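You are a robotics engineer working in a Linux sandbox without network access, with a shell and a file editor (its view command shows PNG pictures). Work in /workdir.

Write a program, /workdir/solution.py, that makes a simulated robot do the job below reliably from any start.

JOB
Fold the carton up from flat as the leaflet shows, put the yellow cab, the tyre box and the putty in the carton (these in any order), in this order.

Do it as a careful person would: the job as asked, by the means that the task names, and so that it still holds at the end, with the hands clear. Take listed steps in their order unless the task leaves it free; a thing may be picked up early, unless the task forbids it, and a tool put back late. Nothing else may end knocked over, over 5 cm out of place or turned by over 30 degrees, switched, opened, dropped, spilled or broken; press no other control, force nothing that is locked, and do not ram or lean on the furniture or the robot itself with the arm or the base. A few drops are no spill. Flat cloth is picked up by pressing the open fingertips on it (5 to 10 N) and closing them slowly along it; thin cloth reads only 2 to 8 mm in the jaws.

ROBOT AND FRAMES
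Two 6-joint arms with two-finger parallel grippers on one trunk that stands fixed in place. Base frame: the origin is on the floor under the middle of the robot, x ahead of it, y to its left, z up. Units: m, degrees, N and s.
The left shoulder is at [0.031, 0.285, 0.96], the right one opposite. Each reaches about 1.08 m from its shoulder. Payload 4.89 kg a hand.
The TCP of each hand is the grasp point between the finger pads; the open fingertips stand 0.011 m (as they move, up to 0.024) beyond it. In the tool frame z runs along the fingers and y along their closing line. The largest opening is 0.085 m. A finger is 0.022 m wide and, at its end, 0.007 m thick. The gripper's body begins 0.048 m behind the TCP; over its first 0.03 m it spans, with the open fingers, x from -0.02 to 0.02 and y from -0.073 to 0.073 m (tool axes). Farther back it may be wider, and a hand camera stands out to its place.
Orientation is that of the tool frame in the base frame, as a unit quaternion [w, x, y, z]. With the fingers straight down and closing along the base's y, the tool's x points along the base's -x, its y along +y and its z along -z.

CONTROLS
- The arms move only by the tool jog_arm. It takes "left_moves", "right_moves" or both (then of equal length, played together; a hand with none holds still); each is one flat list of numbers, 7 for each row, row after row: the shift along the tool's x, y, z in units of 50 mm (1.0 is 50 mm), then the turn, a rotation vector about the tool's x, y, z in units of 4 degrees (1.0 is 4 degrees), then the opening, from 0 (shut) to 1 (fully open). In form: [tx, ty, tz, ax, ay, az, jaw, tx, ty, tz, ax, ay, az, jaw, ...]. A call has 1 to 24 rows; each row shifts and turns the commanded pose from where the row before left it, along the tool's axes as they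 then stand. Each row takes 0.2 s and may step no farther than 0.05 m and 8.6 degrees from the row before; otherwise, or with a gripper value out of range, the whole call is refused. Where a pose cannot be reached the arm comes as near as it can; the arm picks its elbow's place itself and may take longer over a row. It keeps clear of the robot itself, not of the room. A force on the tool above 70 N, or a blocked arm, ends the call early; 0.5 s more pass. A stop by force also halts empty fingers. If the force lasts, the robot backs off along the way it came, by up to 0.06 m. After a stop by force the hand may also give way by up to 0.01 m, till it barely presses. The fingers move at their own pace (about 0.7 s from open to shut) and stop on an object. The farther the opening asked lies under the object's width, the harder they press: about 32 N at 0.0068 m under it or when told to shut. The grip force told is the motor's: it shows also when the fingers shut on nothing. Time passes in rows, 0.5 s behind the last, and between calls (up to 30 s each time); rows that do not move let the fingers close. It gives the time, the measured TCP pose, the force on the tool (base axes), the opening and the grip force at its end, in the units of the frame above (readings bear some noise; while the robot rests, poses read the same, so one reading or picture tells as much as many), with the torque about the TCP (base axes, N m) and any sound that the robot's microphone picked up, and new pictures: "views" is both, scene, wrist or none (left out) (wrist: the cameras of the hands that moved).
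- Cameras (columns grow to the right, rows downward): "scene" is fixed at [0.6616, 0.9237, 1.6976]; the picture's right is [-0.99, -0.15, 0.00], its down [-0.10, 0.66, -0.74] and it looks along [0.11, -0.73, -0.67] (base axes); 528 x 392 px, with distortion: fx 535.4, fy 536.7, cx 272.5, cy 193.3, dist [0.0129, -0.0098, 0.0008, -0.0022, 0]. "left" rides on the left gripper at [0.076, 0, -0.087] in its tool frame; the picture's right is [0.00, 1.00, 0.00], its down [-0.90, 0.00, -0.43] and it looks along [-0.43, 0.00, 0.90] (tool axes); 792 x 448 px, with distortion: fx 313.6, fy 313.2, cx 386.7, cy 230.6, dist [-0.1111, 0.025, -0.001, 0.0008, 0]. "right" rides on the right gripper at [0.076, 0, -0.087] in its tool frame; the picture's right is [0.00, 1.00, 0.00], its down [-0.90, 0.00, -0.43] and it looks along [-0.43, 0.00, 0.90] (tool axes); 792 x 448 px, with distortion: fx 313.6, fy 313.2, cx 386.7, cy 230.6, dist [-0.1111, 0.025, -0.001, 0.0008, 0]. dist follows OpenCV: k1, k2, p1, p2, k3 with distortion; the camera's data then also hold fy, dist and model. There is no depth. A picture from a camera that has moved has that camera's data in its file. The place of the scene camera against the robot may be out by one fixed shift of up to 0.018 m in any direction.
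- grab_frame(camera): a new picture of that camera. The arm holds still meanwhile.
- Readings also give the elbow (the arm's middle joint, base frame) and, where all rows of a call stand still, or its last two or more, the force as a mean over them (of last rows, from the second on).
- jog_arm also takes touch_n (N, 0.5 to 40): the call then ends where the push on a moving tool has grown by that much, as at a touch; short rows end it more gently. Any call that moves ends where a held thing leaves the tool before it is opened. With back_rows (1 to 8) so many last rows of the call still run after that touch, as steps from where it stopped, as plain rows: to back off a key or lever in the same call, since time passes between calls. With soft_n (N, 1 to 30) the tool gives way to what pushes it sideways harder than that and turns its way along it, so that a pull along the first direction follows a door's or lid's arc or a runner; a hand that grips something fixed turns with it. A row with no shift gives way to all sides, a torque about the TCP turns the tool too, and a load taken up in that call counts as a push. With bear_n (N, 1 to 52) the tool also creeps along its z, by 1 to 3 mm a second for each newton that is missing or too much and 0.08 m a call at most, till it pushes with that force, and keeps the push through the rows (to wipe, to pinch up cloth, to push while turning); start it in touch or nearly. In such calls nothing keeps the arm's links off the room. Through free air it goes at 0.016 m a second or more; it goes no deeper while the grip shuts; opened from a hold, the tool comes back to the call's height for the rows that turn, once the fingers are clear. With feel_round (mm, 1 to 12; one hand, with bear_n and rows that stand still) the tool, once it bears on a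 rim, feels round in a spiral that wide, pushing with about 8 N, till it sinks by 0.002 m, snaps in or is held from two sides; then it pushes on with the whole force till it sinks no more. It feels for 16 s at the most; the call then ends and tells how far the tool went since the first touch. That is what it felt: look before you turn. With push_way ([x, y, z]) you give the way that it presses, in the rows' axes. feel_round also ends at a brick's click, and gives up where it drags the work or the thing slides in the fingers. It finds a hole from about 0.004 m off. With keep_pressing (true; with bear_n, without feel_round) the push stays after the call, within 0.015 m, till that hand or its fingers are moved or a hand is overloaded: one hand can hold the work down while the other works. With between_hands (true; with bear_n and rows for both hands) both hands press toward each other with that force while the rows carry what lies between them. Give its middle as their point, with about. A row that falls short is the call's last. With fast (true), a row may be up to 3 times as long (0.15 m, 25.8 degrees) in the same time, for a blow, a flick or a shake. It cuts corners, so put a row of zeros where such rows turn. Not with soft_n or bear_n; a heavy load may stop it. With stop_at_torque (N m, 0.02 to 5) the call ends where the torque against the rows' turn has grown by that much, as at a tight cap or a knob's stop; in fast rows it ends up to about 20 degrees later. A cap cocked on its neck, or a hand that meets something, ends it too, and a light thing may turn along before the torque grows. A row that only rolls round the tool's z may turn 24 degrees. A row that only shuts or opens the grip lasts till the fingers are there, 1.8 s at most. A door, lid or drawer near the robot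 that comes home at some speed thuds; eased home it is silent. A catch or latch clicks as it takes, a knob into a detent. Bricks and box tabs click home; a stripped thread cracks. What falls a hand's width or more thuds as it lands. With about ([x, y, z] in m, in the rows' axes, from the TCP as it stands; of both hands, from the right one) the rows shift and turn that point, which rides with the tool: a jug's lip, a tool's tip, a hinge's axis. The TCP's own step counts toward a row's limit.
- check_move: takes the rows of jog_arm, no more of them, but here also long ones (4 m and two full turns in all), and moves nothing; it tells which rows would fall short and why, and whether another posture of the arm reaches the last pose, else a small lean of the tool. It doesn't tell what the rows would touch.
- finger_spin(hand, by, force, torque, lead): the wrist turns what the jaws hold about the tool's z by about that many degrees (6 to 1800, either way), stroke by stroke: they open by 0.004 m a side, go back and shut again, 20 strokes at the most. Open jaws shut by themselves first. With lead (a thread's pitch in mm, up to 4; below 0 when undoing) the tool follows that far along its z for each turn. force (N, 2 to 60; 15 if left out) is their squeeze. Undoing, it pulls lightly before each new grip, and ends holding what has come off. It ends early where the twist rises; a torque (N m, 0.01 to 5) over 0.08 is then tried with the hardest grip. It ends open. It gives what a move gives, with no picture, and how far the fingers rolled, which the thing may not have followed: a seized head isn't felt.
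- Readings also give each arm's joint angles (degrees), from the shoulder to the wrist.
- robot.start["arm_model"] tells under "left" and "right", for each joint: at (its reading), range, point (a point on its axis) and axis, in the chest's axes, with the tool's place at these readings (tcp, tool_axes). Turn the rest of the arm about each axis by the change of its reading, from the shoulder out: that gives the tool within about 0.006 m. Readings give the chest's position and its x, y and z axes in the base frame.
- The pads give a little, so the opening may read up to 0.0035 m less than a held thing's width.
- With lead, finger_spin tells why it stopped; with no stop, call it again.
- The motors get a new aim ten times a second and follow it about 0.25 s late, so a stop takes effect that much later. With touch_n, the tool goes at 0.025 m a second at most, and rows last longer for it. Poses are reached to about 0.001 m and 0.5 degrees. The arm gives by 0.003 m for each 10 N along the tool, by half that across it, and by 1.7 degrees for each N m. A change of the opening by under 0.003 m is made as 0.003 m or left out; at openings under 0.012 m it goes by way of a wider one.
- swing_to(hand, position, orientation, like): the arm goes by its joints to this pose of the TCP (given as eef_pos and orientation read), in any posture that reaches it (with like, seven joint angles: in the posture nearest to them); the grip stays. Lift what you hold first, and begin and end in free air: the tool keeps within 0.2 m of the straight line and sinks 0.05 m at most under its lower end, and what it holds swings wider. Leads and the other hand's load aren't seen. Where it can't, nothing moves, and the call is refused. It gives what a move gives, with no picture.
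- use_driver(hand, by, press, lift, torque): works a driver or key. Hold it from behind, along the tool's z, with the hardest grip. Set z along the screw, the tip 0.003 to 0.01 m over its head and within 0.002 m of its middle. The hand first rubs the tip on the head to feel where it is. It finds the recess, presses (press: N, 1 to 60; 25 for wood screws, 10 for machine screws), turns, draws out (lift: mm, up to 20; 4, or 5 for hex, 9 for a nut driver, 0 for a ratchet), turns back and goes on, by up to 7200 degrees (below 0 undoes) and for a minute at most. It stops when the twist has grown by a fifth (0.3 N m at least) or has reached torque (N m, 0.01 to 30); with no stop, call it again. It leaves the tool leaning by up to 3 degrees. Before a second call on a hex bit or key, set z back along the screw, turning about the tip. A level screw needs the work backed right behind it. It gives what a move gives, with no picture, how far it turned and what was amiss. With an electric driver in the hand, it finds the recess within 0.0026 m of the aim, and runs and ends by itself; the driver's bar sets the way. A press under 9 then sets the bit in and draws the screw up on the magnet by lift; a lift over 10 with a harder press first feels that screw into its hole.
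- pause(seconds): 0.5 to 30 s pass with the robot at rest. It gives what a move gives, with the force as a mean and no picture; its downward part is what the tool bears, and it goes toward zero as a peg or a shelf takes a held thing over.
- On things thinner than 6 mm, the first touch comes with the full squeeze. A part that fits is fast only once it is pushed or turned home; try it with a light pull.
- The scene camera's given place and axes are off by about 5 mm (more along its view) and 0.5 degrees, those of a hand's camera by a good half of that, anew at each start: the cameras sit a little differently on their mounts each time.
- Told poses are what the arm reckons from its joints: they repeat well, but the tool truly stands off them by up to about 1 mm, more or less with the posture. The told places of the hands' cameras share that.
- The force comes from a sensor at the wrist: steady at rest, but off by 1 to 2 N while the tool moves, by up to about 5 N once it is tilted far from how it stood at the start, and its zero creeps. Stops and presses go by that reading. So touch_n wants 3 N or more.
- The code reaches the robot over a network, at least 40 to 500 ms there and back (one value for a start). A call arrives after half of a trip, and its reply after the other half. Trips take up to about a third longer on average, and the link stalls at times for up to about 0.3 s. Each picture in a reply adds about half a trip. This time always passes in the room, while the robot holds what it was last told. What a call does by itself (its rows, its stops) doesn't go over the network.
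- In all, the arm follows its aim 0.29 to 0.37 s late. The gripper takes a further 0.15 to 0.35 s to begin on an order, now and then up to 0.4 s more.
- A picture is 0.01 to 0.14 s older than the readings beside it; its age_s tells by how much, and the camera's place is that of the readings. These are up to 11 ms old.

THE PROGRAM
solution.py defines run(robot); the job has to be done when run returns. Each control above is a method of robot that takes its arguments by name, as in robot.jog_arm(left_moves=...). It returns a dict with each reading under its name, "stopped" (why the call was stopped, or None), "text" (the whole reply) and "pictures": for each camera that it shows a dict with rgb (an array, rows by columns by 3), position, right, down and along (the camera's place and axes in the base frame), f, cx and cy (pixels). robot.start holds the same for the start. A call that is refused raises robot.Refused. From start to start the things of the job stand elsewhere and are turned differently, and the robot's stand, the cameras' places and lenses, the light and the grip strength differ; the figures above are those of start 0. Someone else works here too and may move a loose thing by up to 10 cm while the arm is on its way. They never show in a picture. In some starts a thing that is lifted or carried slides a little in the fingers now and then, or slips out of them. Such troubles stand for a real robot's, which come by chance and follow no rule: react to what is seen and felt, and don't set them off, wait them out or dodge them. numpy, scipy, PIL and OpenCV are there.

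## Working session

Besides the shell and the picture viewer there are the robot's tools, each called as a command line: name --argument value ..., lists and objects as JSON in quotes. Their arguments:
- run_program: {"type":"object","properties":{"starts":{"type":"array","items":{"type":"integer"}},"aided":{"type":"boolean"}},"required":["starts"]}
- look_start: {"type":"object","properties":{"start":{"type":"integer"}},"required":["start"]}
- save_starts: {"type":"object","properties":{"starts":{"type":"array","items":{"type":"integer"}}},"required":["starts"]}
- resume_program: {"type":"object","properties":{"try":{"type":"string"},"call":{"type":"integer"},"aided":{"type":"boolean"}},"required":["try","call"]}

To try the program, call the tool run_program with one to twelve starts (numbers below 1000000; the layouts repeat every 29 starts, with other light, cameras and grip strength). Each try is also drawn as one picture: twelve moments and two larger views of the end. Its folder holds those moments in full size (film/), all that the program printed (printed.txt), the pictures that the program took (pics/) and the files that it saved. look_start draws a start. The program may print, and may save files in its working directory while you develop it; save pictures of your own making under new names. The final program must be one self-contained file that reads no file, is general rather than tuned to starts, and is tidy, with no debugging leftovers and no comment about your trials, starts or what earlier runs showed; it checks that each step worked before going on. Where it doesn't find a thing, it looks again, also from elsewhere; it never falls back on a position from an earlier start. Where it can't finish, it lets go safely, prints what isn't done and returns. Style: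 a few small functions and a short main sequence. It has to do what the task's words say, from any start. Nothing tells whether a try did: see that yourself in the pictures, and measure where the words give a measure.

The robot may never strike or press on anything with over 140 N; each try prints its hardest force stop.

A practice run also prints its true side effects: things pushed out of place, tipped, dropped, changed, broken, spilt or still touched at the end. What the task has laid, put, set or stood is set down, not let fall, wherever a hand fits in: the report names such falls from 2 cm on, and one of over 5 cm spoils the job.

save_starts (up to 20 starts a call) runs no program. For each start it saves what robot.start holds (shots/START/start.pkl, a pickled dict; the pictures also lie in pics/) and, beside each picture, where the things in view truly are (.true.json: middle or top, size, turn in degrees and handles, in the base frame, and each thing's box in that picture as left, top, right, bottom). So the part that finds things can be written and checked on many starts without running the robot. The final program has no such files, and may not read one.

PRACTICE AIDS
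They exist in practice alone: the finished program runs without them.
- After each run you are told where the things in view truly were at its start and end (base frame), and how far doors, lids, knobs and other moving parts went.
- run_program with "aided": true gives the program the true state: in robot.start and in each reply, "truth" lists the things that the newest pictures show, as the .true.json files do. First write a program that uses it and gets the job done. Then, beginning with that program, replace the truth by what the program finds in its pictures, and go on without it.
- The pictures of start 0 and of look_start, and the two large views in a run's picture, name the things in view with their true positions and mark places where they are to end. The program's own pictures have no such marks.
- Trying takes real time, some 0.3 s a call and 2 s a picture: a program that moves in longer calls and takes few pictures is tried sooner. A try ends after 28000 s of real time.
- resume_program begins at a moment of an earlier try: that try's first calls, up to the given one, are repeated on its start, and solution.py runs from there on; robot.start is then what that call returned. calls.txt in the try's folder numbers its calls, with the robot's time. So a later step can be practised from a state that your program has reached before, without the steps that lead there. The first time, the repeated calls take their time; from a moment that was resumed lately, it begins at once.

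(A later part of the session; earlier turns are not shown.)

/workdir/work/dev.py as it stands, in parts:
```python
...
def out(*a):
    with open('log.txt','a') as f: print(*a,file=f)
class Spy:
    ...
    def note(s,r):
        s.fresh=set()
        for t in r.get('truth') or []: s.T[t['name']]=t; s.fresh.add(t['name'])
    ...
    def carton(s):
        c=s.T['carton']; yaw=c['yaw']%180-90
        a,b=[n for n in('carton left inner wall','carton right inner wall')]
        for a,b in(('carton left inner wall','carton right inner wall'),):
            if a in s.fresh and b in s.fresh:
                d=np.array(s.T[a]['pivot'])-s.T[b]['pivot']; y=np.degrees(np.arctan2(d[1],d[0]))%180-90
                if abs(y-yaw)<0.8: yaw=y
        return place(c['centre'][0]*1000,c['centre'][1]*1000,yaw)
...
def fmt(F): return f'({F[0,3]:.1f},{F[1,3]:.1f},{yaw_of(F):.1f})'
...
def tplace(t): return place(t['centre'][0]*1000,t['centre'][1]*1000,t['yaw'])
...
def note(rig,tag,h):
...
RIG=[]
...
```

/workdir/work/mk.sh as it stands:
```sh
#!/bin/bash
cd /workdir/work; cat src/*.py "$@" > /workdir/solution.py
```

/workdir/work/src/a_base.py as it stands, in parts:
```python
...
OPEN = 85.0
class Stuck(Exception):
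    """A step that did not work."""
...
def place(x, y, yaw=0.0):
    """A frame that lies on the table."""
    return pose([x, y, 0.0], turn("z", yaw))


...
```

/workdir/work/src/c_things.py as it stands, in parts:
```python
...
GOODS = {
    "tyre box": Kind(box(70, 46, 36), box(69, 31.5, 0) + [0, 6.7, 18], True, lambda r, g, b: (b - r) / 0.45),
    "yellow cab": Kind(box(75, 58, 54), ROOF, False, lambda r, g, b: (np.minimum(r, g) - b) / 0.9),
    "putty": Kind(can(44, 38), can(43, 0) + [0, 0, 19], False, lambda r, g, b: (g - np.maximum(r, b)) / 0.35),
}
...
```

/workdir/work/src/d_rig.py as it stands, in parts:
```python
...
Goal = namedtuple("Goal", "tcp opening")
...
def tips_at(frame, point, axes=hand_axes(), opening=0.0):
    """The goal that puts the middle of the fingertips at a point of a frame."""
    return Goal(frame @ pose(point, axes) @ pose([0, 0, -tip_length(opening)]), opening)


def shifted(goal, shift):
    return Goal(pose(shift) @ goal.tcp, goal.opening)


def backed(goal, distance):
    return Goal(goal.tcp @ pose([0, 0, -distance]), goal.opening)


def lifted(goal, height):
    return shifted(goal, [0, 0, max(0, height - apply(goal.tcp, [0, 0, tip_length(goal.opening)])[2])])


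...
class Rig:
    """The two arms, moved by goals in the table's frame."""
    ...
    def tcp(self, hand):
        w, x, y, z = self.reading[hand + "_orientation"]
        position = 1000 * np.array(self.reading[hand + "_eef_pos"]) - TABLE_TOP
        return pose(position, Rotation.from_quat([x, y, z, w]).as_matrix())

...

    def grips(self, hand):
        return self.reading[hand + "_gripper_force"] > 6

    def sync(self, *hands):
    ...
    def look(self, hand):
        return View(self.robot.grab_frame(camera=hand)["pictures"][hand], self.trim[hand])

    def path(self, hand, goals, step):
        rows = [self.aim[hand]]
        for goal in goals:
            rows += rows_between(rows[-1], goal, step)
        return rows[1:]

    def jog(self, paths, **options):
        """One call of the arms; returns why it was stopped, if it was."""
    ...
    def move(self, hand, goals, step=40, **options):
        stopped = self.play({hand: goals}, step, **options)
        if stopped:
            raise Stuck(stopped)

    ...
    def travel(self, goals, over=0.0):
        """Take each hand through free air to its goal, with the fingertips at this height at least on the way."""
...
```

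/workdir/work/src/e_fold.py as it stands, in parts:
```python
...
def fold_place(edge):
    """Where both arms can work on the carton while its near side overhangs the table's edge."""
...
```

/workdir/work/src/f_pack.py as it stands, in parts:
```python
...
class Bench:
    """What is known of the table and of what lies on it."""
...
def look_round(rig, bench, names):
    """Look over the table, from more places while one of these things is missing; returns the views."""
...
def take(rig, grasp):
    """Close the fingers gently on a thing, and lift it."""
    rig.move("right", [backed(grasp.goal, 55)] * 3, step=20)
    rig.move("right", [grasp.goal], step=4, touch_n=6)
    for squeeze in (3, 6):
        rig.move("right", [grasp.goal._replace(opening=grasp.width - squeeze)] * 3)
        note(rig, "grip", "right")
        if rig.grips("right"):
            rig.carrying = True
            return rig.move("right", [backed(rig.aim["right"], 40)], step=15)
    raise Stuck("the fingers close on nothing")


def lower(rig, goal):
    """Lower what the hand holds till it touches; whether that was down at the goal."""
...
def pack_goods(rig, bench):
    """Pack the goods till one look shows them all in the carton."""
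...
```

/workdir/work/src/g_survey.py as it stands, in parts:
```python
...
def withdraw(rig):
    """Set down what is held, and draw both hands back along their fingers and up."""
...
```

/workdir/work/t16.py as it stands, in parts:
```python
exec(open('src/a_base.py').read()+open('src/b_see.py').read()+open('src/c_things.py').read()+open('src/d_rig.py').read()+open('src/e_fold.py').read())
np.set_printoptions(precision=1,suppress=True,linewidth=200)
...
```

```bash
cd /workdir/runs; for d in 039_start51 039_start34; do echo == $d; grep -E "seen|grip:|above:|down:|STOP.*right|STUCK|carried|TROUBLE right|heard" $d/log.txt | grep -vE "row 4 \(|click" | sed -E 's/the commanded pose is now the measured.*//; s/F \[[^]]*\]//' | cut -c1-150; done
```

```text
== 039_start51
[20] t=39.9 seen tyre box (1008.3,-132.0,-12.7) h46 d3.8 err [-9.9  1.7] 7 tilt 0
[20] t=39.9 seen yellow cab (944.8,-28.5,161.6) h54 d2.3 err [1.2 4. ] -3 tilt 0
[20] t=39.9 seen putty (728.2,-88.3,-61.4) h38 d2.0 err [-2.4 -1. ] 0 tilt 0
[22] t=43.0 seen putty (725.9,-86.8,-40.3) h38 d1.5 err [ 0.2 -0.1] 0 tilt 0
[24] t=45.4 seen putty (725.7,-86.6,-169.1) h38 d1.5 err [ 0.5 -0. ] 0 tilt 0
[27] grip: tip [  36.7 -333.3   17.1]  w 42.9 g 31.5 putty in hand [-0.9 -0.7 20.4] tilt 0 
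   [29] STOP stopped in row 3 (right hand): the held thing left the tool; 
!! STUCK stopped in row 3 (right hand): the held thing left the tool; 
[29] TROUBLE right: tip [  48.8 -344.3   96.7]  w 42.2 g 3.4 putty in hand [-0.7  0.4 29.1] tilt 0 
[32] carried putty w44 False to (732.5,-101.7,-169.8) in carton (46.0,-346.0,-146.3)
[34] t=63.7 seen putty (735.2,-122.4,3.5) h38 d1.6 err [0.9 0.2] 0 tilt 0
[36] t=66.3 seen putty (735.2,-122.7,-48.7) h38 d1.4 err [0.7 0.4] 0 tilt 0
[38] t=69.7 seen yellow cab (946.5,-23.9,165.2) h54 d1.5 err [ 0.8 -0.9] 0 tilt 0
[40] t=71.9 seen yellow cab (945.8,-23.7,165.2) h54 d1.4 err [ 1.5 -1. ] 0 tilt 0
[43] grip: tip [ 212.6 -186.1   28.1]  w 58.1 g 18.6 yellow cab in hand [-1.1 -0.1 21. ] tilt 0 
[45] above: tip [ 169.9 -269.9  108.1]  w 58.1 g 19.1 yellow cab in hand [-0.4  0.3 20.8] tilt 1 
   [46] STOP stopped in row 24 (right hand): the force on the tool changed by as much as was asked; the commanded pose now 
[46] down: tip [ 170.3 -269.9   28.2]  w 58.1 g 18.6 yellow cab in hand [-0.7 -0.6 21. ] tilt 0 
[49] carried yellow cab w58 True to (872.8,-82.8,-157.3) in carton (167.1,-272.7,-133.8)
[51] t=97.1 seen yellow cab (874.8,-82.2,-156.9) h54 d1.6 err [-1.  -0.5] 0 tilt 0
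[53] t=99.4 seen yellow cab (874.5,-82.0,-156.9) h54 d1.5 err [-0.8 -0.7] 0 tilt 0
[55] t=102.9 seen tyre box (1018.0,-135.6,-19.0) h36 d2.1 err [0.5 1.7] 1 tilt 0
[57] t=105.1 seen tyre box (1017.9,-135.2,-18.7) h36 d1.8 err [0.3 2. ] 1 tilt 0
[60] grip: tip [ 322.7 -259.7   13.9]  w 45.5 g 6.3 tyre box in hand [-2.5  0.1 18.5] tilt 0 
   [61] STOP stopped in row 3 (right hand): the held thing left the tool; 
!! STUCK stopped in row 3 (right hand): the held thing left the tool; 
[61] TROUBLE right: tip [ 305.9 -259.8   48.8]  w 43.3 g 0.1 tyre box in hand [ 8.9 -0.4 52.2] tilt 0 
[64] carried tyre box w46 False to (1000.6,-128.7,-18.6) in carton (302.6,-263.7,4.9)
[66] t=122.0 seen tyre box (1007.1,-130.1,-17.0) h36 d2.1 err [0.8 1.2] 1 tilt 0
[68] t=124.3 seen tyre box (1006.8,-130.0,-17.0) h36 d1.8 err [0.4 1.2] 1 tilt 0
[71] grip: tip [ 311.5 -258.3   13.3]  w 45.5 g 5.9 tyre box in hand [-2.4 -0.1 17.8] tilt 0 
[72] grip: tip [ 311.6 -258.3   13.4]  w 45.1 g 16.8 tyre box in hand [-2.4 -0.1 17.9] tilt 0 
[74] above: tip [ 255.4 -363.1   93. ]  w 45.1 g 16.9 tyre box in hand [-2.  -0.7 17.4] tilt 0 
   [75] STOP stopped in row 24 (right hand): the force on the tool changed by as much as was asked; the commanded pose now 
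[75] down: tip [ 256.1 -362.7   13.6]  w 45.1 g 17.2 tyre box in hand [-1.9 -0.8 17.9] tilt 0 
[78] carried tyre box w46 True to (914.6,-202.3,14.2) in carton (253.2,-365.5,37.7)
[80] t=152.0 seen tyre box (914.7,-200.9,14.8) h36 d2.1 err [0.  1.1] 1 tilt 0
[82] t=154.2 seen tyre box (914.9,-201.3,14.8) h36 d2.0 err [0.1 0.8] 1 tilt 0
[275] t=621.8 seen tyre box (914.7,-201.2,14.9) h36 d2.1 err [-0.1  0.8] 1 tilt 0
[277] t=624.1 seen tyre box (914.8,-201.3,15.0) h36 d1.9 err [-0.   0.7] 1 tilt 0
[280] grip: tip [ 166.6 -289.5   13.9]  w 45.5 g 6.1 tyre box in hand [-0.1 -0.8 17.8] tilt 0 
   [282] STOP stopped in row 5 (right hand): the held thing left the tool; 
!! STUCK stopped in row 5 (right hand): the held thing left the tool; 
[282] TROUBLE right: tip [ 115.4 -196.3   96.6]  w 43.3 g 0.1 
[285] carried tyre box w46 False to (861.1,-109.4,10.9) in carton (115.2,-196.3,9.5)
[289] t=645.5 seen tyre box (909.9,-190.1,2.4) h36 d7.4 err [0.  2.9] -1 tilt 0
[291] t=648.1 seen tyre box (909.9,-191.5,3.9) h36 d1.8 err [0.  1.5] 1 tilt 0
[294] grip: tip [ 162.8 -278.6   14.4]  w 45.9 g 5.9 tyre box in hand [ 0.6 -0.4 18.2] tilt 0 
[295] grip: tip [ 162.8 -278.6   14.4]  w 45.5 g 16.9 tyre box in hand [ 0.6 -0.4 18.3] tilt 0 
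[297] above: tip [ 0.6 16.6 97.1]  w 45.5 g 16.5 tyre box in hand [ 1.2 -0.6 18. ] tilt 0 
   [298] STOP stopped in row 24 (right hand): the force on the tool changed by as much as was asked; the commanded pose now 
[298] down: tip [ 0.8 14.8 17.2]  w 45.5 g 17.0 tyre box in hand [ 0.5  0.2 18.1] tilt 0 
[301] carried tyre box w46 True to (741.5,98.8,1.0) in carton (0.2,14.8,-0.2)
[305] t=679.4 seen yellow cab (875.0,-82.2,-156.8) h54 d1.6 err [-1.2 -0.4] 0 tilt 0
[307] t=681.6 seen yellow cab (874.3,-82.0,-157.0) h54 d1.5 err [-0.7 -0.8] 0 tilt 0
[310] grip: tip [ 128.8 -168.4   27.9]  w 58.1 g 19.5 yellow cab in hand [ 1.1 -0.4 20.4] tilt 0 
[312] above: tip [  0.4 -52.4 111.5]  w 58.1 g 19.0 yellow cab in hand [ 0.7 -0.3 21. ] tilt 0 
   [314] STOP stopped in row 2 (right hand): the force on the tool changed by as much as was asked; the commanded pose now l
[314] down: tip [  0.4 -53.7  31.1]  w 58.1 g 18.9 yellow cab in hand [ 1.3 -0.2 20.6] tilt 0 
[317] carried yellow cab w58 True to (742.7,30.3,-88.1) in carton (0.0,-53.6,-89.7)
[321] t=713.6 seen putty (735.3,-123.0,7.0) h38 d1.6 err [0.4 0.5] 0 tilt 0
[323] t=716.2 seen putty (734.9,-122.7,138.3) h38 d1.5 err [1.  0.7] 0 tilt 0
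[326] grip: tip [ -10.8 -205.9   17. ]  w 42.9 g 17.1 putty in hand [-0.8 -0.2 20.3] tilt 0 
[328] above: tip [  0.6  69.5 100.6]  w 42.9 g 18.1 putty in hand [ 0.5 -0.1 19.9] tilt 0 
   [330] STOP stopped in row 2 (right hand): the force on the tool changed by as much as was asked; the commanded pose now l
[330] down: tip [ 0.4 69.8 19.9]  w 42.9 g 17.4 tyre box in hand [54.8  0.2 21.2] tilt 0 putty in hand [-0.2 -0.3 20.2] tilt 0 
[333] carried putty w44 True to (739.7,153.8,-148.4) in carton (-0.1,69.6,-149.7)
== 039_start34
[20] t=38.2 seen tyre box (759.1,-239.0,106.1) h36 d2.9 err [0.2 0.8] 0 tilt 0
[20] t=38.2 seen yellow cab (920.1,-54.3,-167.1) h54 d2.0 err [ 1.9 -1.6] 4 tilt 0
[20] t=38.2 seen putty (802.9,-109.9,-52.1) h38 d2.3 err [-0.6 -2.2] 0 tilt 0
[22] t=42.1 seen tyre box (757.9,-237.3,105.3) h36 d2.1 err [2.2 1.6] -1 tilt 0
[24] t=44.1 seen tyre box (758.2,-237.2,105.1) h36 d1.7 err [2.2 1.2] -1 tilt 0
[26] t=48.7 seen putty (801.9,-109.0,-47.7) h38 d1.4 err [-1.8 -2.4] 0 tilt 0
[28] t=50.9 seen putty (801.8,-109.0,-36.8) h38 d1.3 err [-1.9 -2.6] 0 tilt 0
[30] t=53.6 seen yellow cab (921.1,-52.2,-170.1) h54 d1.5 err [3.2 0.3] 1 tilt 0
[32] t=55.6 seen yellow cab (914.3,-53.0,10.1) h54 d1.4 err [-3.7  0.6] 1 tilt 0
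[34] t=57.6 seen yellow cab (914.1,-53.1,9.8) h54 d1.5 err [-3.8  0.6] 1 tilt 0
[37] grip: tip [ 117.4 -252.    28.9]  w 58.1 g 21.0 yellow cab in hand [-3.9 -0.2 21.8] tilt 0 
[39] above: tip [-116.  -375.9  109. ]  w 58.1 g 21.2 yellow cab in hand [-3.6 -0.2 21.9] tilt 0 
   [40] STOP stopped in row 24 (right hand): the force on the tool changed by as much as was asked; the commanded pose now 
[40] down: tip [-115.5 -375.4   29. ]  w 58.1 g 20.6 yellow cab in hand [-3.8 -0.7 21.9] tilt 0 
[43] carried yellow cab w58 True to (662.0,-133.1,25.5) in carton (-115.5,-375.7,35.4)
[45] t=83.1 seen yellow cab (662.0,-132.1,25.4) h54 d1.7 err [-3.6  1.6] 0 tilt 0
[47] t=85.2 seen yellow cab (661.6,-132.4,25.6) h54 d1.5 err [-4.2  1.5] 1 tilt 0
[232] t=523.0 seen tyre box (758.2,-237.3,105.3) h36 d2.1 err [2.1 1.3] -1 tilt 0
[234] t=525.0 seen tyre box (758.2,-237.1,105.3) h36 d1.8 err [2.3 1.2] -1 tilt 0
[237] grip: tip [  57.  -379.4   13.2]  w 45.1 g 7.8 tyre box in hand [-2.   0.6 17.1] tilt 0 
   [238] STOP stopped in row 3 (right hand): the held thing left the tool; 
!! STUCK stopped in row 3 (right hand): the held thing left the tool; 
[238] TROUBLE right: tip [  56.8 -379.3   52.8]  w 42.0 g 0.0 tyre box in hand [-0.1  1.2 57.2] tilt 0 
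[241] carried tyre box w46 False to (757.8,-237.2,105.1) in carton (60.2,-379.5,103.3)
[245] t=546.5 seen tyre box (756.6,-235.6,105.5) h36 d2.0 err [2. 2.] -0 tilt 0
[247] t=548.5 seen tyre box (756.5,-235.3,105.3) h36 d1.8 err [2.3 1.9] -1 tilt 0
[250] grip: tip [  56.  -378.2   13.6]  w 45.6 g 7.6 tyre box in hand [-1.  -0.2 17.5] tilt 0 
[252] above: tip [-2.4 15.4 94.6]  w 45.1 g 7.7 tyre box in hand [-0.9 -0.4 17.5] tilt 0 
   [253] STOP stopped in row 24 (right hand): the force on the tool changed by as much as was asked; the commanded pose now 
[253] down: tip [-1.7 15.3 16.4]  w 45.6 g 7.6 tyre box in hand [-1.2 -0.3 17.3] tilt 0 
[256] carried tyre box w46 True to (685.8,155.3,-178.2) in carton (0.3,15.0,-179.9)
[260] t=576.7 seen yellow cab (661.9,-132.1,25.4) h54 d1.7 err [-3.8  1.6] 0 tilt 0
[262] t=578.7 seen yellow cab (661.7,-132.3,25.6) h54 d1.5 err [-4.   1.5] 1 tilt 0
[265] grip: tip [ -36.4 -271.4   28.3]  w 58.3 g 20.8 yellow cab in hand [-4.3 -0.4 20.8] tilt 0 
[268] above: tip [ -1.2 -53.  111.4]  w 58.3 g 20.6 yellow cab in hand [-4.1  0.4 20.9] tilt 1 
   [269] STOP stopped in row 24 (right hand): the force on the tool changed by as much as was asked; the commanded pose now 
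[269] down: tip [ -2.2 -53.2  31.1]  w 58.3 g 20.6 yellow cab in hand [-4.2  0.5 20.6] tilt 0 
[272] carried yellow cab w58 True to (687.7,86.8,91.9) in carton (0.1,-53.5,90.1)
[276] t=610.8 seen putty (802.1,-109.0,-42.3) h38 d1.5 err [-1.8 -2.3] 0 tilt 0
[278] t=612.9 seen putty (801.6,-109.0,88.8) h38 d1.3 err [-2.1 -2.6] 0 tilt 0
[281] grip: tip [ 105.3 -251.8   17.1]  w 42.7 g 41.0 putty in hand [-2.4 -0.1 20.4] tilt 0 
[283] above: tip [ -2.9  69.7 101. ]  w 42.7 g 41.1 putty in hand [-2.4 -0.3 20.3] tilt 0 
   [284] STOP stopped in row 24 (right hand): the force on the tool changed by as much as was asked; the commanded pose now 
[284] down: tip [-1.5 69.6 20. ]  w 42.7 g 41.3 tyre box in hand [54.6 -1.2 21.1] tilt 0 putty in hand [-1.5  0.1 20.3] tilt 0 
[287] carried putty w44 True to (684.1,209.5,151.8) in carton (0.7,69.1,150.0)
```

```bash
cd /workdir/runs; for n in "tyre box" "yellow cab" putty; do echo "$n"; grep -h "grip:" */log.txt | grep -E "g [0-9.]+ $n in hand" | sed -E 's/.* w ([0-9.]+) g ([0-9.]+).*/\2@\1/' | sort -n | tr '\n' ' '; echo; done; echo; for d in 03[3-9]_*; do grep -hE "grip:|left the tool.*(take|lower)" $d/log.txt | grep -B1 "STUCK" | grep grip: | sed -E "s/.* g ([0-9.]+) ([a-z ]+) in hand.*/$d \1 \2/"; done
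```

```text
tyre box
4.5@69.6 4.6@69.6 4.6@69.6 4.7@46.1 5.1@45.6 5.3@45.6 5.7@45.6 5.8@46.4 5.8@70.1 5.9@45.5 5.9@45.9 6.0@45.5 6.0@45.5 6.1@45.5 6.1@45.5 6.3@45.5 6.4@45.5 6.4@46.0 6.4@46.4 6.8@45.6 6.8@45.6 7.2@45.6 7.4@46.1 7.6@45.6 7.7@45.5 7.8@45.1 7.8@45.5 7.8@45.5 8.3@45.6 8.7@45.6 9.0@45.6 9.5@46.3 10.1@45.2 10.6@45.1 10.8@45.4 10.9@45.2 11.4@45.2 11.6@69.1 11.7@69.6 11.7@70.8 11.9@45.6 12.0@69.1 12.3@69.1 12.8@46.1 13.0@45.6 13.0@45.6 13.2@46.1 14.6@45.1 15.2@46.0 15.7@45.6 16.4@45.1 16.8@45.1 16.9@45.5 19.2@45.2 20.1@46.1 
yellow cab
15.6@58.1 16.4@58.0 16.4@74.7 16.5@74.7 16.8@57.9 16.8@58.0 17.1@58.0 17.5@58.1 17.6@58.0 17.7@58.0 17.8@58.1 17.9@74.2 18.1@58.0 18.2@57.9 18.2@58.0 18.2@58.0 18.4@58.0 18.5@58.0 18.5@58.1 18.5@74.9 18.6@58.0 18.6@58.1 18.8@57.9 18.8@58.0 18.8@58.0 18.9@57.9 18.9@58.1 18.9@58.1 18.9@58.1 19.1@58.0 19.1@58.1 19.3@58.0 19.5@58.0 19.5@58.1 20.0@58.0 20.5@58.0 20.8@58.3 21.0@58.1 25.7@58.0 26.1@58.0 
putty
0.0@41.2 0.1@38.4 1.0@41.9 1.2@42.2 1.3@42.2 1.4@41.9 1.5@41.9 1.6@42.1 1.8@42.0 1.9@41.8 2.0@42.5 2.8@42.5 3.7@42.4 15.1@42.0 15.8@42.1 15.9@41.9 16.1@43.2 16.5@42.5 16.9@43.2 16.9@43.2 17.0@43.3 17.1@42.2 17.1@42.9 17.2@43.0 17.3@43.1 17.4@41.9 17.4@42.2 17.4@42.8 17.4@43.2 17.5@43.1 17.6@43.3 17.7@43.2 17.7@43.2 17.8@43.3 18.0@43.2 18.1@41.9 18.3@42.5 18.5@42.8 18.7@43.3 19.5@41.8 19.9@43.2 20.5@43.2 20.5@43.2 21.3@42.4 26.8@42.8 31.5@42.9 41.0@42.7 41.4@42.4 

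035_start51 17.8 putty
039_start34 7.8 tyre box
039_start51 31.5 putty
039_start51 6.3 tyre box
039_start51 6.1 tyre boxgrep: 037_start47/log.txt: No such file or directory
```

```bash
cd /workdir/work; python3 - <<'E'
def sub(f,a,b):
    s=open(f).read(); assert s.count(a)==1,(f,a,s.count(a)); open(f,'w').write(s.replace(a,b))
sub('src/d_rig.py','''    def grips(self, hand):
        return self.reading[hand + "_gripper_force"] > 6
''','''    def grips(self, hand, force=5):
        return self.reading[hand + "_gripper_force"] > force
''')
sub('src/f_pack.py','''        note(rig, "grip", "right")
        if rig.grips("right"):
            rig.carrying = True
            return rig.move("right", [backed(rig.aim["right"], 40)], step=15)
    raise Stuck("the fingers close on nothing")
''','''        note(rig, "grip", "right")
        if rig.grips("right", 10):
            break
    if not rig.grips("right"):
        raise Stuck("the fingers close on nothing")
    rig.carrying = True
    rig.move("right", [backed(rig.aim["right"], 40)], step=15)
''')
E
head -1 ../runs/039_start32/log.txt; sed -n '/ridge/,$p' ../runs/039_start32/log.txt | grep -E "look|seen|carried" | cut -c1-110 | head -20
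cat > e4.py <<'E'
# resume after the fold, with provoked drops
def run(robot):
    spy=Spy(robot); rig=Rig(spy); RIG[:]=[rig]
    rig.trim=TRIM; rig.aim['left']=Goal(rig.tcp('left'),0)
    bench=Bench.__new__(Bench); bench.edge=EDGE; bench.right_edge=RIGHT-EDGE[1,3]; bench.carton=CARTON; bench.folded=True; bench.things={}
    bench.fold_place=fold_place(EDGE); bench.pack_place=CARTON
    global lower
    real=lower; count=[0]
    def lower(rig,goal):
        count[0]+=1
        if count[0] in DROPS:
            g=goal._replace(opening=rig.aim['right'].opening)
            rig.travel({'right':shifted(g,[*DROPS[count[0]],80])},over=100)
            rig.carrying=False; rig.move('right',[rig.aim['right']._replace(opening=OPEN)]*4); rig.carrying=True
            rig.aim['right']=rig.aim['right']._replace(opening=60)
            raise Stuck('provoked drop')
        return real(rig,goal)
    try:
        look_round(rig,bench,GOODS); pack_goods(rig,bench); print('done')
    except Stuck as e: print('Not done',e)
    withdraw(rig); rig.look('right')
    for n in GOODS:
        if n in spy.T: out('FINAL',n,fmt(inv(spy.carton())@tplace(spy.T[n])),spy.T[n]['centre'][2],spy.T[n]['tilt'])
    print(open('log.txt').read().count('carried'),'carries')
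E
```

```text
edge (600.8,68.9,0.2) right -453 fold (642.1,214.1,0.2) pack (687.5,124.3,0.2) {'left': array([-1. ,  1.1, -2.8, -0.4, -0.1, -0. ]), 'right': array([ 0.1,  0.1,  7.5,  0.1, -0.2, -0.1])}
[172] t=358.0 look right (647.4,216.5,-0.0) err (-0.6,2.5,0.2)
[200] t=421.8 look left (649.1,218.4,0.4) err (0.1,1.4,0.4)
[208] t=434.9 look right (647.8,218.5,-0.0) err (-1.2,1.5,-0.0)
[216] t=451.9 look right (686.6,130.1,1.5) err (-0.4,1.1,-0.2)
[218] t=453.5 look right (686.9,130.2,1.4) err (-0.1,1.2,-0.3)
[220] t=456.9 seen tyre box (794.8,-276.0,151.4) h36 d1.8 err [ 2.  -1.2] -1 tilt 0
[222] t=458.6 seen tyre box (794.9,-276.1,151.3) h36 d1.6 err [ 1.9 -1.2] -1 tilt 0
[231] carried tyre box w46 True to (687.1,145.5,-178.9) in carton (0.6,15.3,179.8)
[233] t=482.3 look right (686.5,130.2,1.5) err (-0.4,1.2,-0.2)
[236] t=486.7 seen yellow cab (907.6,-247.6,-9.8) h54 d1.4 err [-3.8  1.8] 0 tilt 0
[238] t=488.4 seen yellow cab (907.7,-247.4,-9.8) h54 d1.4 err [-3.7  2. ] 0 tilt 0
[247] carried yellow cab w58 True to (687.9,76.3,91.5) in carton (-0.0,-53.9,89.9)
[249] t=514.2 look right (686.4,130.3,1.5) err (-0.5,1.3,-0.2)
[251] t=517.0 seen putty (688.9,-152.6,90.9) h38 d1.5 err [0.1 2.5] 0 tilt 0
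[253] t=519.0 seen putty (688.8,-152.5,-3.7) h38 d1.4 err [0.1 2.6] 0 tilt 0
[263] carried putty w44 True to (685.2,199.7,61.5) in carton (0.6,69.4,59.9)
[265] t=546.1 look right (686.6,130.1,1.5) err (-0.3,1.1,-0.1)
```

```bash
cd /workdir/work; cat > dr.sh <<'E'
#!/bin/bash
cd /workdir/work; cat > e5.py <<X
TRIM={'left': np.array([-1. ,  1.1, -2.8, -0.4, -0.1, -0. ]), 'right': np.array([ 0.1,  0.1,  7.5,  0.1, -0.2, -0.1])}
EDGE=place(600.8,68.9,0.2); RIGHT=-453; CARTON=place(686.6,130.1,1.5); DROPS=$1
X
./mk.sh dev.py e4.py e5.py
E
chmod +x dr.sh; ./dr.sh "{1:(0,-20),3:(15,30),5:(0,-25)}"
cat > dl.sh <<'E'
#!/bin/bash
grep -E "seen|grip:|down:|STUCK|carried|FINAL|force on the tool (exc|above)" /workdir/runs/$1_*/log.txt | sed -E 's/the commanded pose is now the measured.*//; s/F \[[^]]*\]//; s/ t=[0-9.]+//' | cut -c1-125
E
chmod +x dl.sh
```

```text
(no output)
```

resume_program --try "039_start32" --call 216 --aided true

```text
start 32: the program ran to its end; ended at 590 s after 82 calls; force stops 0; side effects: spares cab was dropped, not set down; spares tyres was dropped, not set down; yellow cab was let fall 7 cm into its place; tyre box was let fall 8 cm into its place; picture: runs/040_start32/film.png
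truly, at the start (base frame, m): carton middle [0.801, 0.067, 0.741], turned 107.0 degrees; yellow cab middle [0.911, -0.25, 0.767], turned -10.0 degrees; carton inside top [0.797, 0.066, 0.743], turned 107.0 degrees; tyre box middle [0.796, -0.278, 0.758], turned 152.0 degrees; putty middle [0.691, -0.154, 0.759], turned 59.0 degrees; carton right back ear middle [0.669, 0.167, 0.741], turned to 0.0 degrees (shut 90.0, open 0.0); carton back wall middle [0.707, 0.038, 0.741], turned to 0.0 degrees (shut 90.0, open 0.0); carton right outer wall middle [0.759, 0.201, 0.741], turned to 0.0 degrees (shut 90.0, open 0.0); carton right wall top middle [0.749, 0.234, 0.741], turned to 0.0 degrees (shut 90.0, open 0.0); carton right inner wall middle [0.739, 0.267, 0.741], turned to 0.0 degrees (shut 90.0, open 0.0); carton left back ear middle [0.748, -0.09, 0.741], turned to 0.0 degrees (shut 90.0, open 0.0)
truly, at the end (base frame, m): carton middle [0.687, 0.127, 0.741], turned 91.0 degrees; yellow cab middle [0.707, 0.056, 0.78], turned -89.0 degrees; carton inside top [0.683, 0.126, 0.743], turned 91.0 degrees; tyre box middle [0.686, 0.145, 0.761], turned -178.0 degrees; putty middle [0.685, 0.197, 0.762], turned 120.0 degrees; carton left wall top middle [0.69, 0.021, 0.804], turned to 93.5 degrees (shut 90.0, open 0.0); carton left inner wall middle [0.69, 0.025, 0.773], turned to 85.8 degrees (shut 90.0, open 0.0); carton left outer wall middle [0.69, 0.018, 0.773], turned to 89.6 degrees (shut 90.0, open 0.0); carton left back ear middle [0.653, 0.021, 0.772], turned to 89.6 degrees (shut 90.0, open 0.0); carton left front ear middle [0.727, 0.022, 0.772], turned to 89.6 degrees (shut 90.0, open 0.0); carton back wall middle [0.62, 0.125, 0.773], turned to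 89.4 degrees (shut 90.0, open 0.0); carton front wall middle [0.754, 0.128, 0.773], turned to 89.2 degrees (shut 90.0, open 0.0); carton right wall top middle [0.685, 0.232, 0.805], turned to 89.6 degrees (shut 90.0, open 0.0); carton right inner wall middle [0.685, 0.228, 0.774], turned to 89.7 degrees (shut 90.0, open 0.0); carton right outer wall middle [0.684, 0.235, 0.773], turned to 89.6 degrees (shut 90.0, open 0.0); carton right back ear middle [0.648, 0.231, 0.772], turned to 89.6 degrees (shut 90.0, open 0.0)
truly, parts that move: carton right back ear turns from 90 (shut) to 0 (open) degrees: 0 at the start, -0.1 to 140.8 on the way, 89.6 at the end; carton back wall turns from 90 (shut) to 0 (open) degrees: 0 at the start, 0 to 130.9 on the way, 89.4 at the end; carton right outer wall turns from 90 (shut) to 0 (open) degrees: 0 at the start, 0 to 89.7 on the way, 89.6 at the end; carton right wall top turns from 90 (shut) to 0 (open) degrees: 0 at the start, -0.3 to 98.3 on the way, 89.6 at the end; carton right inner wall turns from 90 (shut) to 0 (open) degrees: 0 at the start, 0 to 102.4 on the way, 89.7 at the end; carton left back ear turns from 90 (shut) to 0 (open) degrees: 0 at the start, -0.1 to 144.9 on the way, 89.6 at the end; carton left inner wall turns from 90 (shut) to 0 (open) degrees: 0 at the start, 0 to 109.8 on the way, 85.8 at the end; carton left wall top turns from 90 (shut) to 0 (open) degrees: 0 at the start, 0 to 98.5 on the way, 93.5 at the end
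done
4 carries
```

```bash
cd /workdir/work; ./dl.sh 040
```

```text
[10] seen tyre box (794.9,-276.3,151.4) h36 d1.7 err [ 1.8 -1. ] -1 tilt 0
[12] seen tyre box (794.9,-276.0,151.1) h36 d1.5 err [ 1.9 -1.2] -1 tilt 0
[15] grip: tip [  96.1 -408.2   13.8]  w 45.6 g 8.9 tyre box in hand [-2.1  0.2 17.7] tilt 0 
[16] grip: tip [  96.1 -408.2   13.9]  w 45.3 g 22.4 tyre box in hand [-2.1  0.2 17.8] tilt 0 
!! STUCK provoked drop pack:1061 < carry:1230 < carry:982 < <genexpr>:982 < lower:1246
[22] carried tyre box w46 False to (686.7,124.7,-178.4) in carton (-0.1,-5.1,-179.9)
[26] seen tyre box (688.3,125.8,-177.4) h36 d2.0 err [-0.3 -0.7] 1 tilt 0
[28] seen tyre box (688.8,125.8,-177.7) h36 d1.5 err [-0.8 -0.8] 0 tilt 0
[31] grip: tip [ 1.6 -2.8 13.4]  w 45.6 g 7.4 tyre box in hand [ 0.7 -0.2 14.3] tilt 0 
[32] grip: tip [ 1.5 -2.8 13.5]  w 45.3 g 21.9 tyre box in hand [ 0.6 -0.2 14.4] tilt 0 
[36] down: tip [ 0.1 16.9 13.5]  w 45.3 g 22.5 tyre box in hand [ 0.6  0.1 14.4] tilt 0 
[39] carried tyre box w46 True to (686.6,145.9,-178.4) in carton (0.5,16.0,180.0)
[43] seen yellow cab (907.5,-247.9,-9.8) h54 d1.4 err [-3.9  1.5] 0 tilt 0
[45] seen yellow cab (907.7,-248.2,-9.7) h54 d1.3 err [-3.6  1.2] 0 tilt 0
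[48] grip: tip [ 210.4 -383.8   27.9]  w 57.9 g 17.3 yellow cab in hand [-2.5 -0.2 20.5] tilt 0 
!! STUCK provoked drop pack:1061 < carry:1230 < carry:982 < <genexpr>:982 < lower:1246
[54] carried yellow cab w58 False to (703.5,107.0,91.5) in carton (16.7,-23.7,89.8)
[58] seen yellow cab (705.8,55.4,1.9) h75 d2.1 err [ 0.6 -1.2] -89 tilt 96
[60] seen yellow cab (718.9,54.2,-179.3) h54 d1.8 err [ 2.  11.8] 90 tilt 96
[62] seen yellow cab (718.1,54.6,180.0) h54 d2.0 err [ 1.6 11. ] 89 tilt 96
[66] seen putty (689.0,-152.5,-4.0) h38 d1.5 err [0.2 2.5] 0 tilt 0
[68] seen putty (689.0,-152.7,0.4) h38 d1.4 err [0.1 2.3] 0 tilt 0
[71] grip: tip [  -5.3 -280.2   17.4]  w 43.2 g 16.7 putty in hand [-1.9  0.3 20.6] tilt 0 
[74] down: tip [-0.1 69.1 20.2]  w 43.2 g 16.8 tyre box in hand [51.1  0.4 21.6] tilt 0 putty in hand [-0.9  0.2 20.4] tilt 0
[77] carried putty w44 True to (685.2,196.1,61.3) in carton (0.5,68.4,59.9)
FINAL tyre box (-0.6,18.0,-179.4) 0.761 0
FINAL yellow cab (18.3,-71.5,-90.4) 0.78 96
FINAL putty (-0.3,70.0,118.6) 0.762 0
```

```bash
cd /workdir/work; ./dr.sh "{1:(62,0),3:(-58,10),5:(0,38)}"
```

```text
(no output)
```

resume_program --try "039_start32" --call 216 --aided true

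```text
start 32: the program ran to its end; ended at 652 s after 120 calls; force stops 0; side effects: spares cab was dropped, not set down; spares putty was dropped, not set down; yellow cab was let fall 7 cm into its place; putty was let fall 8 cm into its place; picture: runs/041_start32/film.png
truly, at the start (base frame, m): carton middle [0.801, 0.067, 0.741], turned 107.0 degrees; yellow cab middle [0.911, -0.25, 0.767], turned -10.0 degrees; carton inside top [0.797, 0.066, 0.743], turned 107.0 degrees; tyre box middle [0.796, -0.278, 0.758], turned 152.0 degrees; putty middle [0.691, -0.154, 0.759], turned 59.0 degrees; carton right back ear middle [0.669, 0.167, 0.741], turned to 0.0 degrees (shut 90.0, open 0.0); carton back wall middle [0.707, 0.038, 0.741], turned to 0.0 degrees (shut 90.0, open 0.0); carton right outer wall middle [0.759, 0.201, 0.741], turned to 0.0 degrees (shut 90.0, open 0.0); carton right wall top middle [0.749, 0.234, 0.741], turned to 0.0 degrees (shut 90.0, open 0.0); carton right inner wall middle [0.739, 0.267, 0.741], turned to 0.0 degrees (shut 90.0, open 0.0); carton left back ear middle [0.748, -0.09, 0.741], turned to 0.0 degrees (shut 90.0, open 0.0)
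truly, at the end (base frame, m): carton middle [0.68, 0.147, 0.741], turned 94.0 degrees; yellow cab middle [0.673, 0.097, 0.78], turned -85.0 degrees; carton inside top [0.676, 0.147, 0.743], turned 94.0 degrees; tyre box middle [0.677, 0.166, 0.766], turned -176.0 degrees; putty middle [0.678, 0.222, 0.762], turned 157.0 degrees; carton left wall top middle [0.688, 0.042, 0.804], turned to 93.4 degrees (shut 90.0, open 0.0); carton left inner wall middle [0.687, 0.046, 0.773], turned to 85.9 degrees (shut 90.0, open 0.0); carton left outer wall middle [0.688, 0.039, 0.773], turned to 89.6 degrees (shut 90.0, open 0.0); carton left back ear middle [0.651, 0.04, 0.772], turned to 89.6 degrees (shut 90.0, open 0.0); carton left front ear middle [0.724, 0.045, 0.772], turned to 89.6 degrees (shut 90.0, open 0.0); carton back wall middle [0.613, 0.142, 0.773], turned to 89.4 degrees (shut 90.0, open 0.0); carton front wall middle [0.747, 0.152, 0.773], turned to 89.3 degrees (shut 90.0, open 0.0); carton right wall top middle [0.672, 0.252, 0.805], turned to 89.6 degrees (shut 90.0, open 0.0); carton right inner wall middle [0.672, 0.248, 0.774], turned to 89.7 degrees (shut 90.0, open 0.0); carton right outer wall middle [0.672, 0.255, 0.773], turned to 89.6 degrees (shut 90.0, open 0.0); carton right back ear middle [0.635, 0.249, 0.772], turned to 89.6 degrees (shut 90.0, open 0.0)
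truly, parts that move: carton right back ear turns from 90 (shut) to 0 (open) degrees: 0 at the start, 0 to 89.6 on the way, 89.6 at the end; carton back wall turns from 90 (shut) to 0 (open) degrees: 0 at the start, 0 to 89.4 on the way, 89.4 at the end; carton right outer wall turns from 90 (shut) to 0 (open) degrees: 0 at the start, 0 to 89.6 on the way, 89.6 at the end; carton right wall top turns from 90 (shut) to 0 (open) degrees: 0 at the start, 0 to 89.6 on the way, 89.6 at the end; carton right inner wall turns from 90 (shut) to 0 (open) degrees: 0 at the start, 0 to 89.7 on the way, 89.7 at the end; carton left back ear turns from 90 (shut) to 0 (open) degrees: 0 at the start, 0 to 89.6 on the way, 89.6 at the end; carton left wall top turns from 90 (shut) to 0 (open) degrees: 93.6 at the start, 93.4 to 93.6 on the way, 93.4 at the end; carton left inner wall turns from 90 (shut) to 0 (open) degrees: 85.8 at the start, 85.8 to 85.9 on the way, 85.9 at the end
done
6 carries
```

```bash
cd /workdir/work; ./dl.sh 041
```

```text
[8] seen tyre box (794.7,-276.4,151.3) h36 d1.8 err [ 1.9 -0.8] -1 tilt 0
[10] seen tyre box (794.8,-276.3,151.4) h36 d1.6 err [ 1.8 -0.9] -1 tilt 0
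[13] grip: tip [  94.1 -408.8   13.5]  w 45.6 g 8.6 tyre box in hand [-1.  -0.3 17.4] tilt 0 
[14] grip: tip [  93.9 -408.5   14. ]  w 45.3 g 22.4 tyre box in hand [-1.3 -0.5 17.9] tilt 0 
!! STUCK provoked drop pack:1061 < carry:1230 < carry:982 < <genexpr>:982 < lower:1246
[21] carried tyre box w46 False to (749.1,144.7,-178.6) in carton (62.6,13.0,179.8)
[25] seen tyre box (729.9,144.9,91.9) h70 d2.4 err [-3.  -0.7] 89 tilt 90
[27] seen tyre box (730.4,144.9,91.5) h70 d2.3 err [-3.4 -0.8] 88 tilt 90
[30] grip: tip [44.3 14.1 44.4]  w 45.6 g 7.7 tyre box in hand [ 3.9 -0.2 28.3] tilt 90 
[31] grip: tip [44.3 14.1 44.5]  w 45.3 g 22.1 tyre box in hand [ 3.9 -0.2 28.4] tilt 90 
[35] down: tip [ 128.1 -184.5   42. ]  w 45.3 g 22.1 tyre box in hand [ 3.7  0.2 27.9] tilt 89 
[38] carried tyre box w46 True to (820.5,-51.6,115.5) in carton (128.8,-185.5,113.8)
[42] seen tyre box (815.6,-51.1,-64.5) h70 d2.3 err [-2.3 -0.6] 4 tilt 90
[44] seen tyre box (815.3,-51.2,-64.6) h70 d2.2 err [-2.3 -1. ] 3 tilt 90
[47] grip: tip [ 122.9 -184.1   45. ]  w 35.7 g 8.1 tyre box in hand [ 1.7 -0.  33.1] tilt 90 
[48] grip: tip [ 122.9 -184.2   45. ]  w 35.1 g 22.8 tyre box in hand [ 1.7 -0.1 33.2] tilt 90 
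!! STUCK provoked drop pack:1061 < carry:1230 < carry:982 < <genexpr>:982 < lower:1246
[54] carried tyre box w36 False to (629.1,155.8,-178.6) in carton (-56.8,27.6,179.8)
[58] seen tyre box (665.5,157.7,-177.7) h46 d2.4 err [-1.6 -1.7] 0 tilt 90
[60] seen tyre box (665.1,158.3,-177.6) h46 d2.0 err [-1.1 -2.3] 0 tilt 90
[63] grip: tip [-13.5  10.   20. ]  w 35.7 g 8.0 tyre box in hand [ 0.8  0.1 17.1] tilt 90 
[64] grip: tip [-13.5  10.   20. ]  w 35.1 g 23.1 tyre box in hand [ 0.8  0.1 17.2] tilt 90 
[68] down: tip [ 0.6 17.5 20.4]  w 35.1 g 22.6 tyre box in hand [ 1.3  0.6 17.6] tilt 90 
[71] carried tyre box w36 True to (678.3,167.5,-175.9) in carton (0.9,15.8,-180.0)
[75] seen yellow cab (907.7,-247.8,-9.8) h54 d1.4 err [-3.6  1.6] 0 tilt 0
[77] seen yellow cab (907.3,-247.8,-9.6) h54 d1.3 err [-4.   1.5] 0 tilt 0
[80] grip: tip [ 200.6 -412.4   29.2]  w 57.9 g 16.5 yellow cab in hand [-3.2 -0.1 21.8] tilt 0 
!! STUCK provoked drop pack:1061 < carry:1230 < carry:982 < <genexpr>:982 < lower:1246
[86] carried yellow cab w58 False to (681.3,135.7,94.1) in carton (1.3,-15.7,90.3)
[90] seen yellow cab (672.6,96.6,5.6) h75 d2.1 err [ 0.3 -0.5] -89 tilt 96
[92] seen yellow cab (686.2,95.8,-176.3) h54 d2.0 err [ 2.3 13. ] 89 tilt 96
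[94] seen yellow cab (684.7,96.0,-176.0) h54 d2.2 err [ 2.  11.6] 89 tilt 96
[98] seen putty (689.0,-152.9,-44.2) h38 d1.5 err [-0.1  2.2] 0 tilt 0
[100] seen putty (689.0,-152.6,4.9) h38 d1.3 err [0.2 2.4] 0 tilt 0
[104] grip: tip [ -12.7 -299.2   17.8]  w 42.3 g 41.8 putty in hand [-0.8  0.1 21.1] tilt 0 
!! STUCK stopped in row 13 (right hand): the held thing left the tool; 
[109] carried putty w44 False to (674.5,217.0,79.2) in carton (-0.0,69.1,75.2)
[113] seen putty (677.0,225.6,-3.1) h38 d1.3 err [ 2.3 -3. ] 0 tilt 0
[115] seen putty (678.1,225.2,-3.2) h38 d1.2 err [ 1.1 -3. ] 0 tilt 0
FINAL tyre box (-1.6,19.2,179.8) 0.766 90
FINAL yellow cab (-10.6,-49.4,-89.2) 0.78 96
FINAL putty (3.5,74.9,152.8) 0.762 0
```

```bash
cd /workdir/runs; sed -n '/^\[100\]/,/^\[113\]/p' 041_start32/log.txt | cut -c1-220; tail -22 041_start32/calls.txt | head -12; cat 041_start32/printed.txt | tail -5
```

```text
[100] t=617.4 seen putty (689.0,-152.6,4.9) h38 d1.3 err [0.2 2.4] 0 tilt 0
   [103] STOP stopped in row 3 (right hand): the held thing left the tool; the commanded pose is now the measured one
[104] grip: tip [ -12.7 -299.2   17.8] F [-0.4  1.   2.4] w 42.3 g 41.8 putty in hand [-0.8  0.1 21.1] tilt 0 
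   [106] STOP stopped in row 13 (right hand): the held thing left the tool; the commanded pose is now the measured one
   [106] heard: thud
!! STUCK stopped in row 13 (right hand): the held thing left the tool; the commanded pose is now the measured carry:982 < <genexpr>:982 < lower:1247 < lower:961 < travel:519
[106] TROUBLE left: tip [ -0.7 261.4 169.9] F [-0.  -0.5 -0.2] w 0.0 g 27.1 
[106] TROUBLE right: tip [-0.3 70.2 99.8] F [-0.8  2.1 -0.4] w 40.8 g 0.2 
[109] carried putty w44 False to (674.5,217.0,79.2) in carton (-0.0,69.1,75.2)
[111] t=639.3 look right (679.1,148.1,4.0) err (-0.8,1.1,-0.2)
[113] t=643.4 seen putty (677.0,225.6,-3.1) h38 d1.3 err [ 2.3 -3. ] 0 tilt 0
315 617.4 s jog_arm
316 617.5 s grab_frame
317 619.4 s jog_arm
318 622.9 s jog_arm
319 625.6 s jog_arm
320 627.1 s jog_arm
321 628.4 s jog_arm
322 631.9 s jog_arm
323 633.4 s jog_arm
324 634.9 s jog_arm
325 635.8 s jog_arm
326 639.3 s jog_arm
done
6 carries
```

View /workdir/runs/041_start32/film.png

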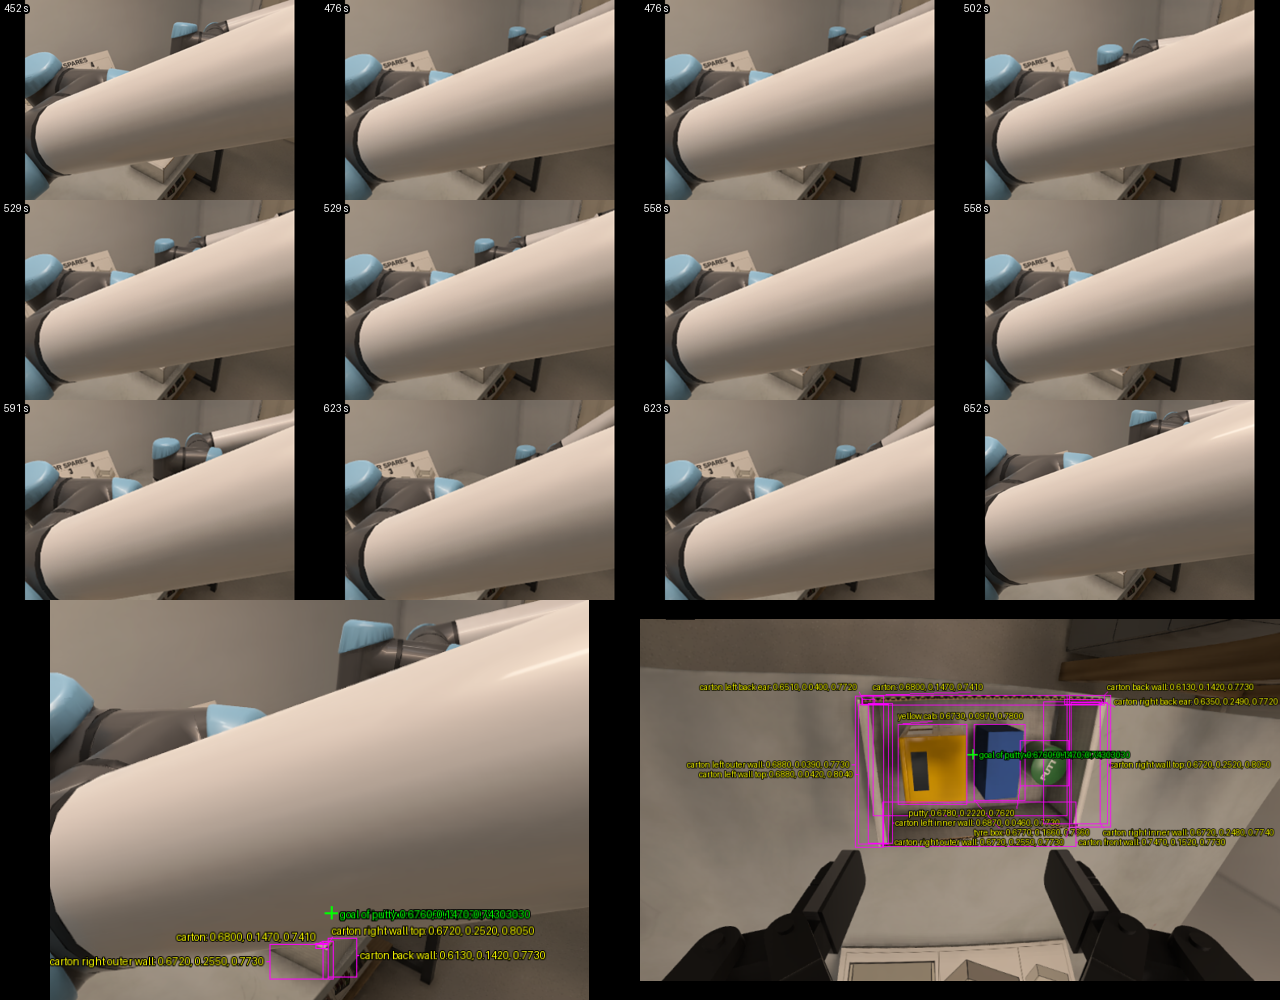

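```bash
cd /workdir/work; cat > e3.py <<'E'
def run(robot):
    spy=Spy(robot); rig=Rig(spy); RIG[:]=[rig]; hand='right'
    rig.aim['left']=Goal(rig.tcp('left'),0); rig.aim['right']=Goal(rig.tcp('right'),41); rig.carrying=True
    rig.look(hand); note(rig,'above start',hand)
    goal=tips_at(place(674.5,217.0,79.2),[0,0,100],opening=41)
    rows=rig.path(hand,[lifted(rig.aim[hand],100),goal,goal],40)
    out(len(rows))
    for i in range(0,len(rows),2):
        rig.jog({hand:rows[i:i+2]}); rig.look(hand); note(rig,f'above {i}',hand)
    for n in GOODS: out(n,spy.T[n]['centre'],spy.T[n]['tilt'],spy.T[n]['size'])
E
./mk.sh dev.py e3.py
```

```text
(no output)
```

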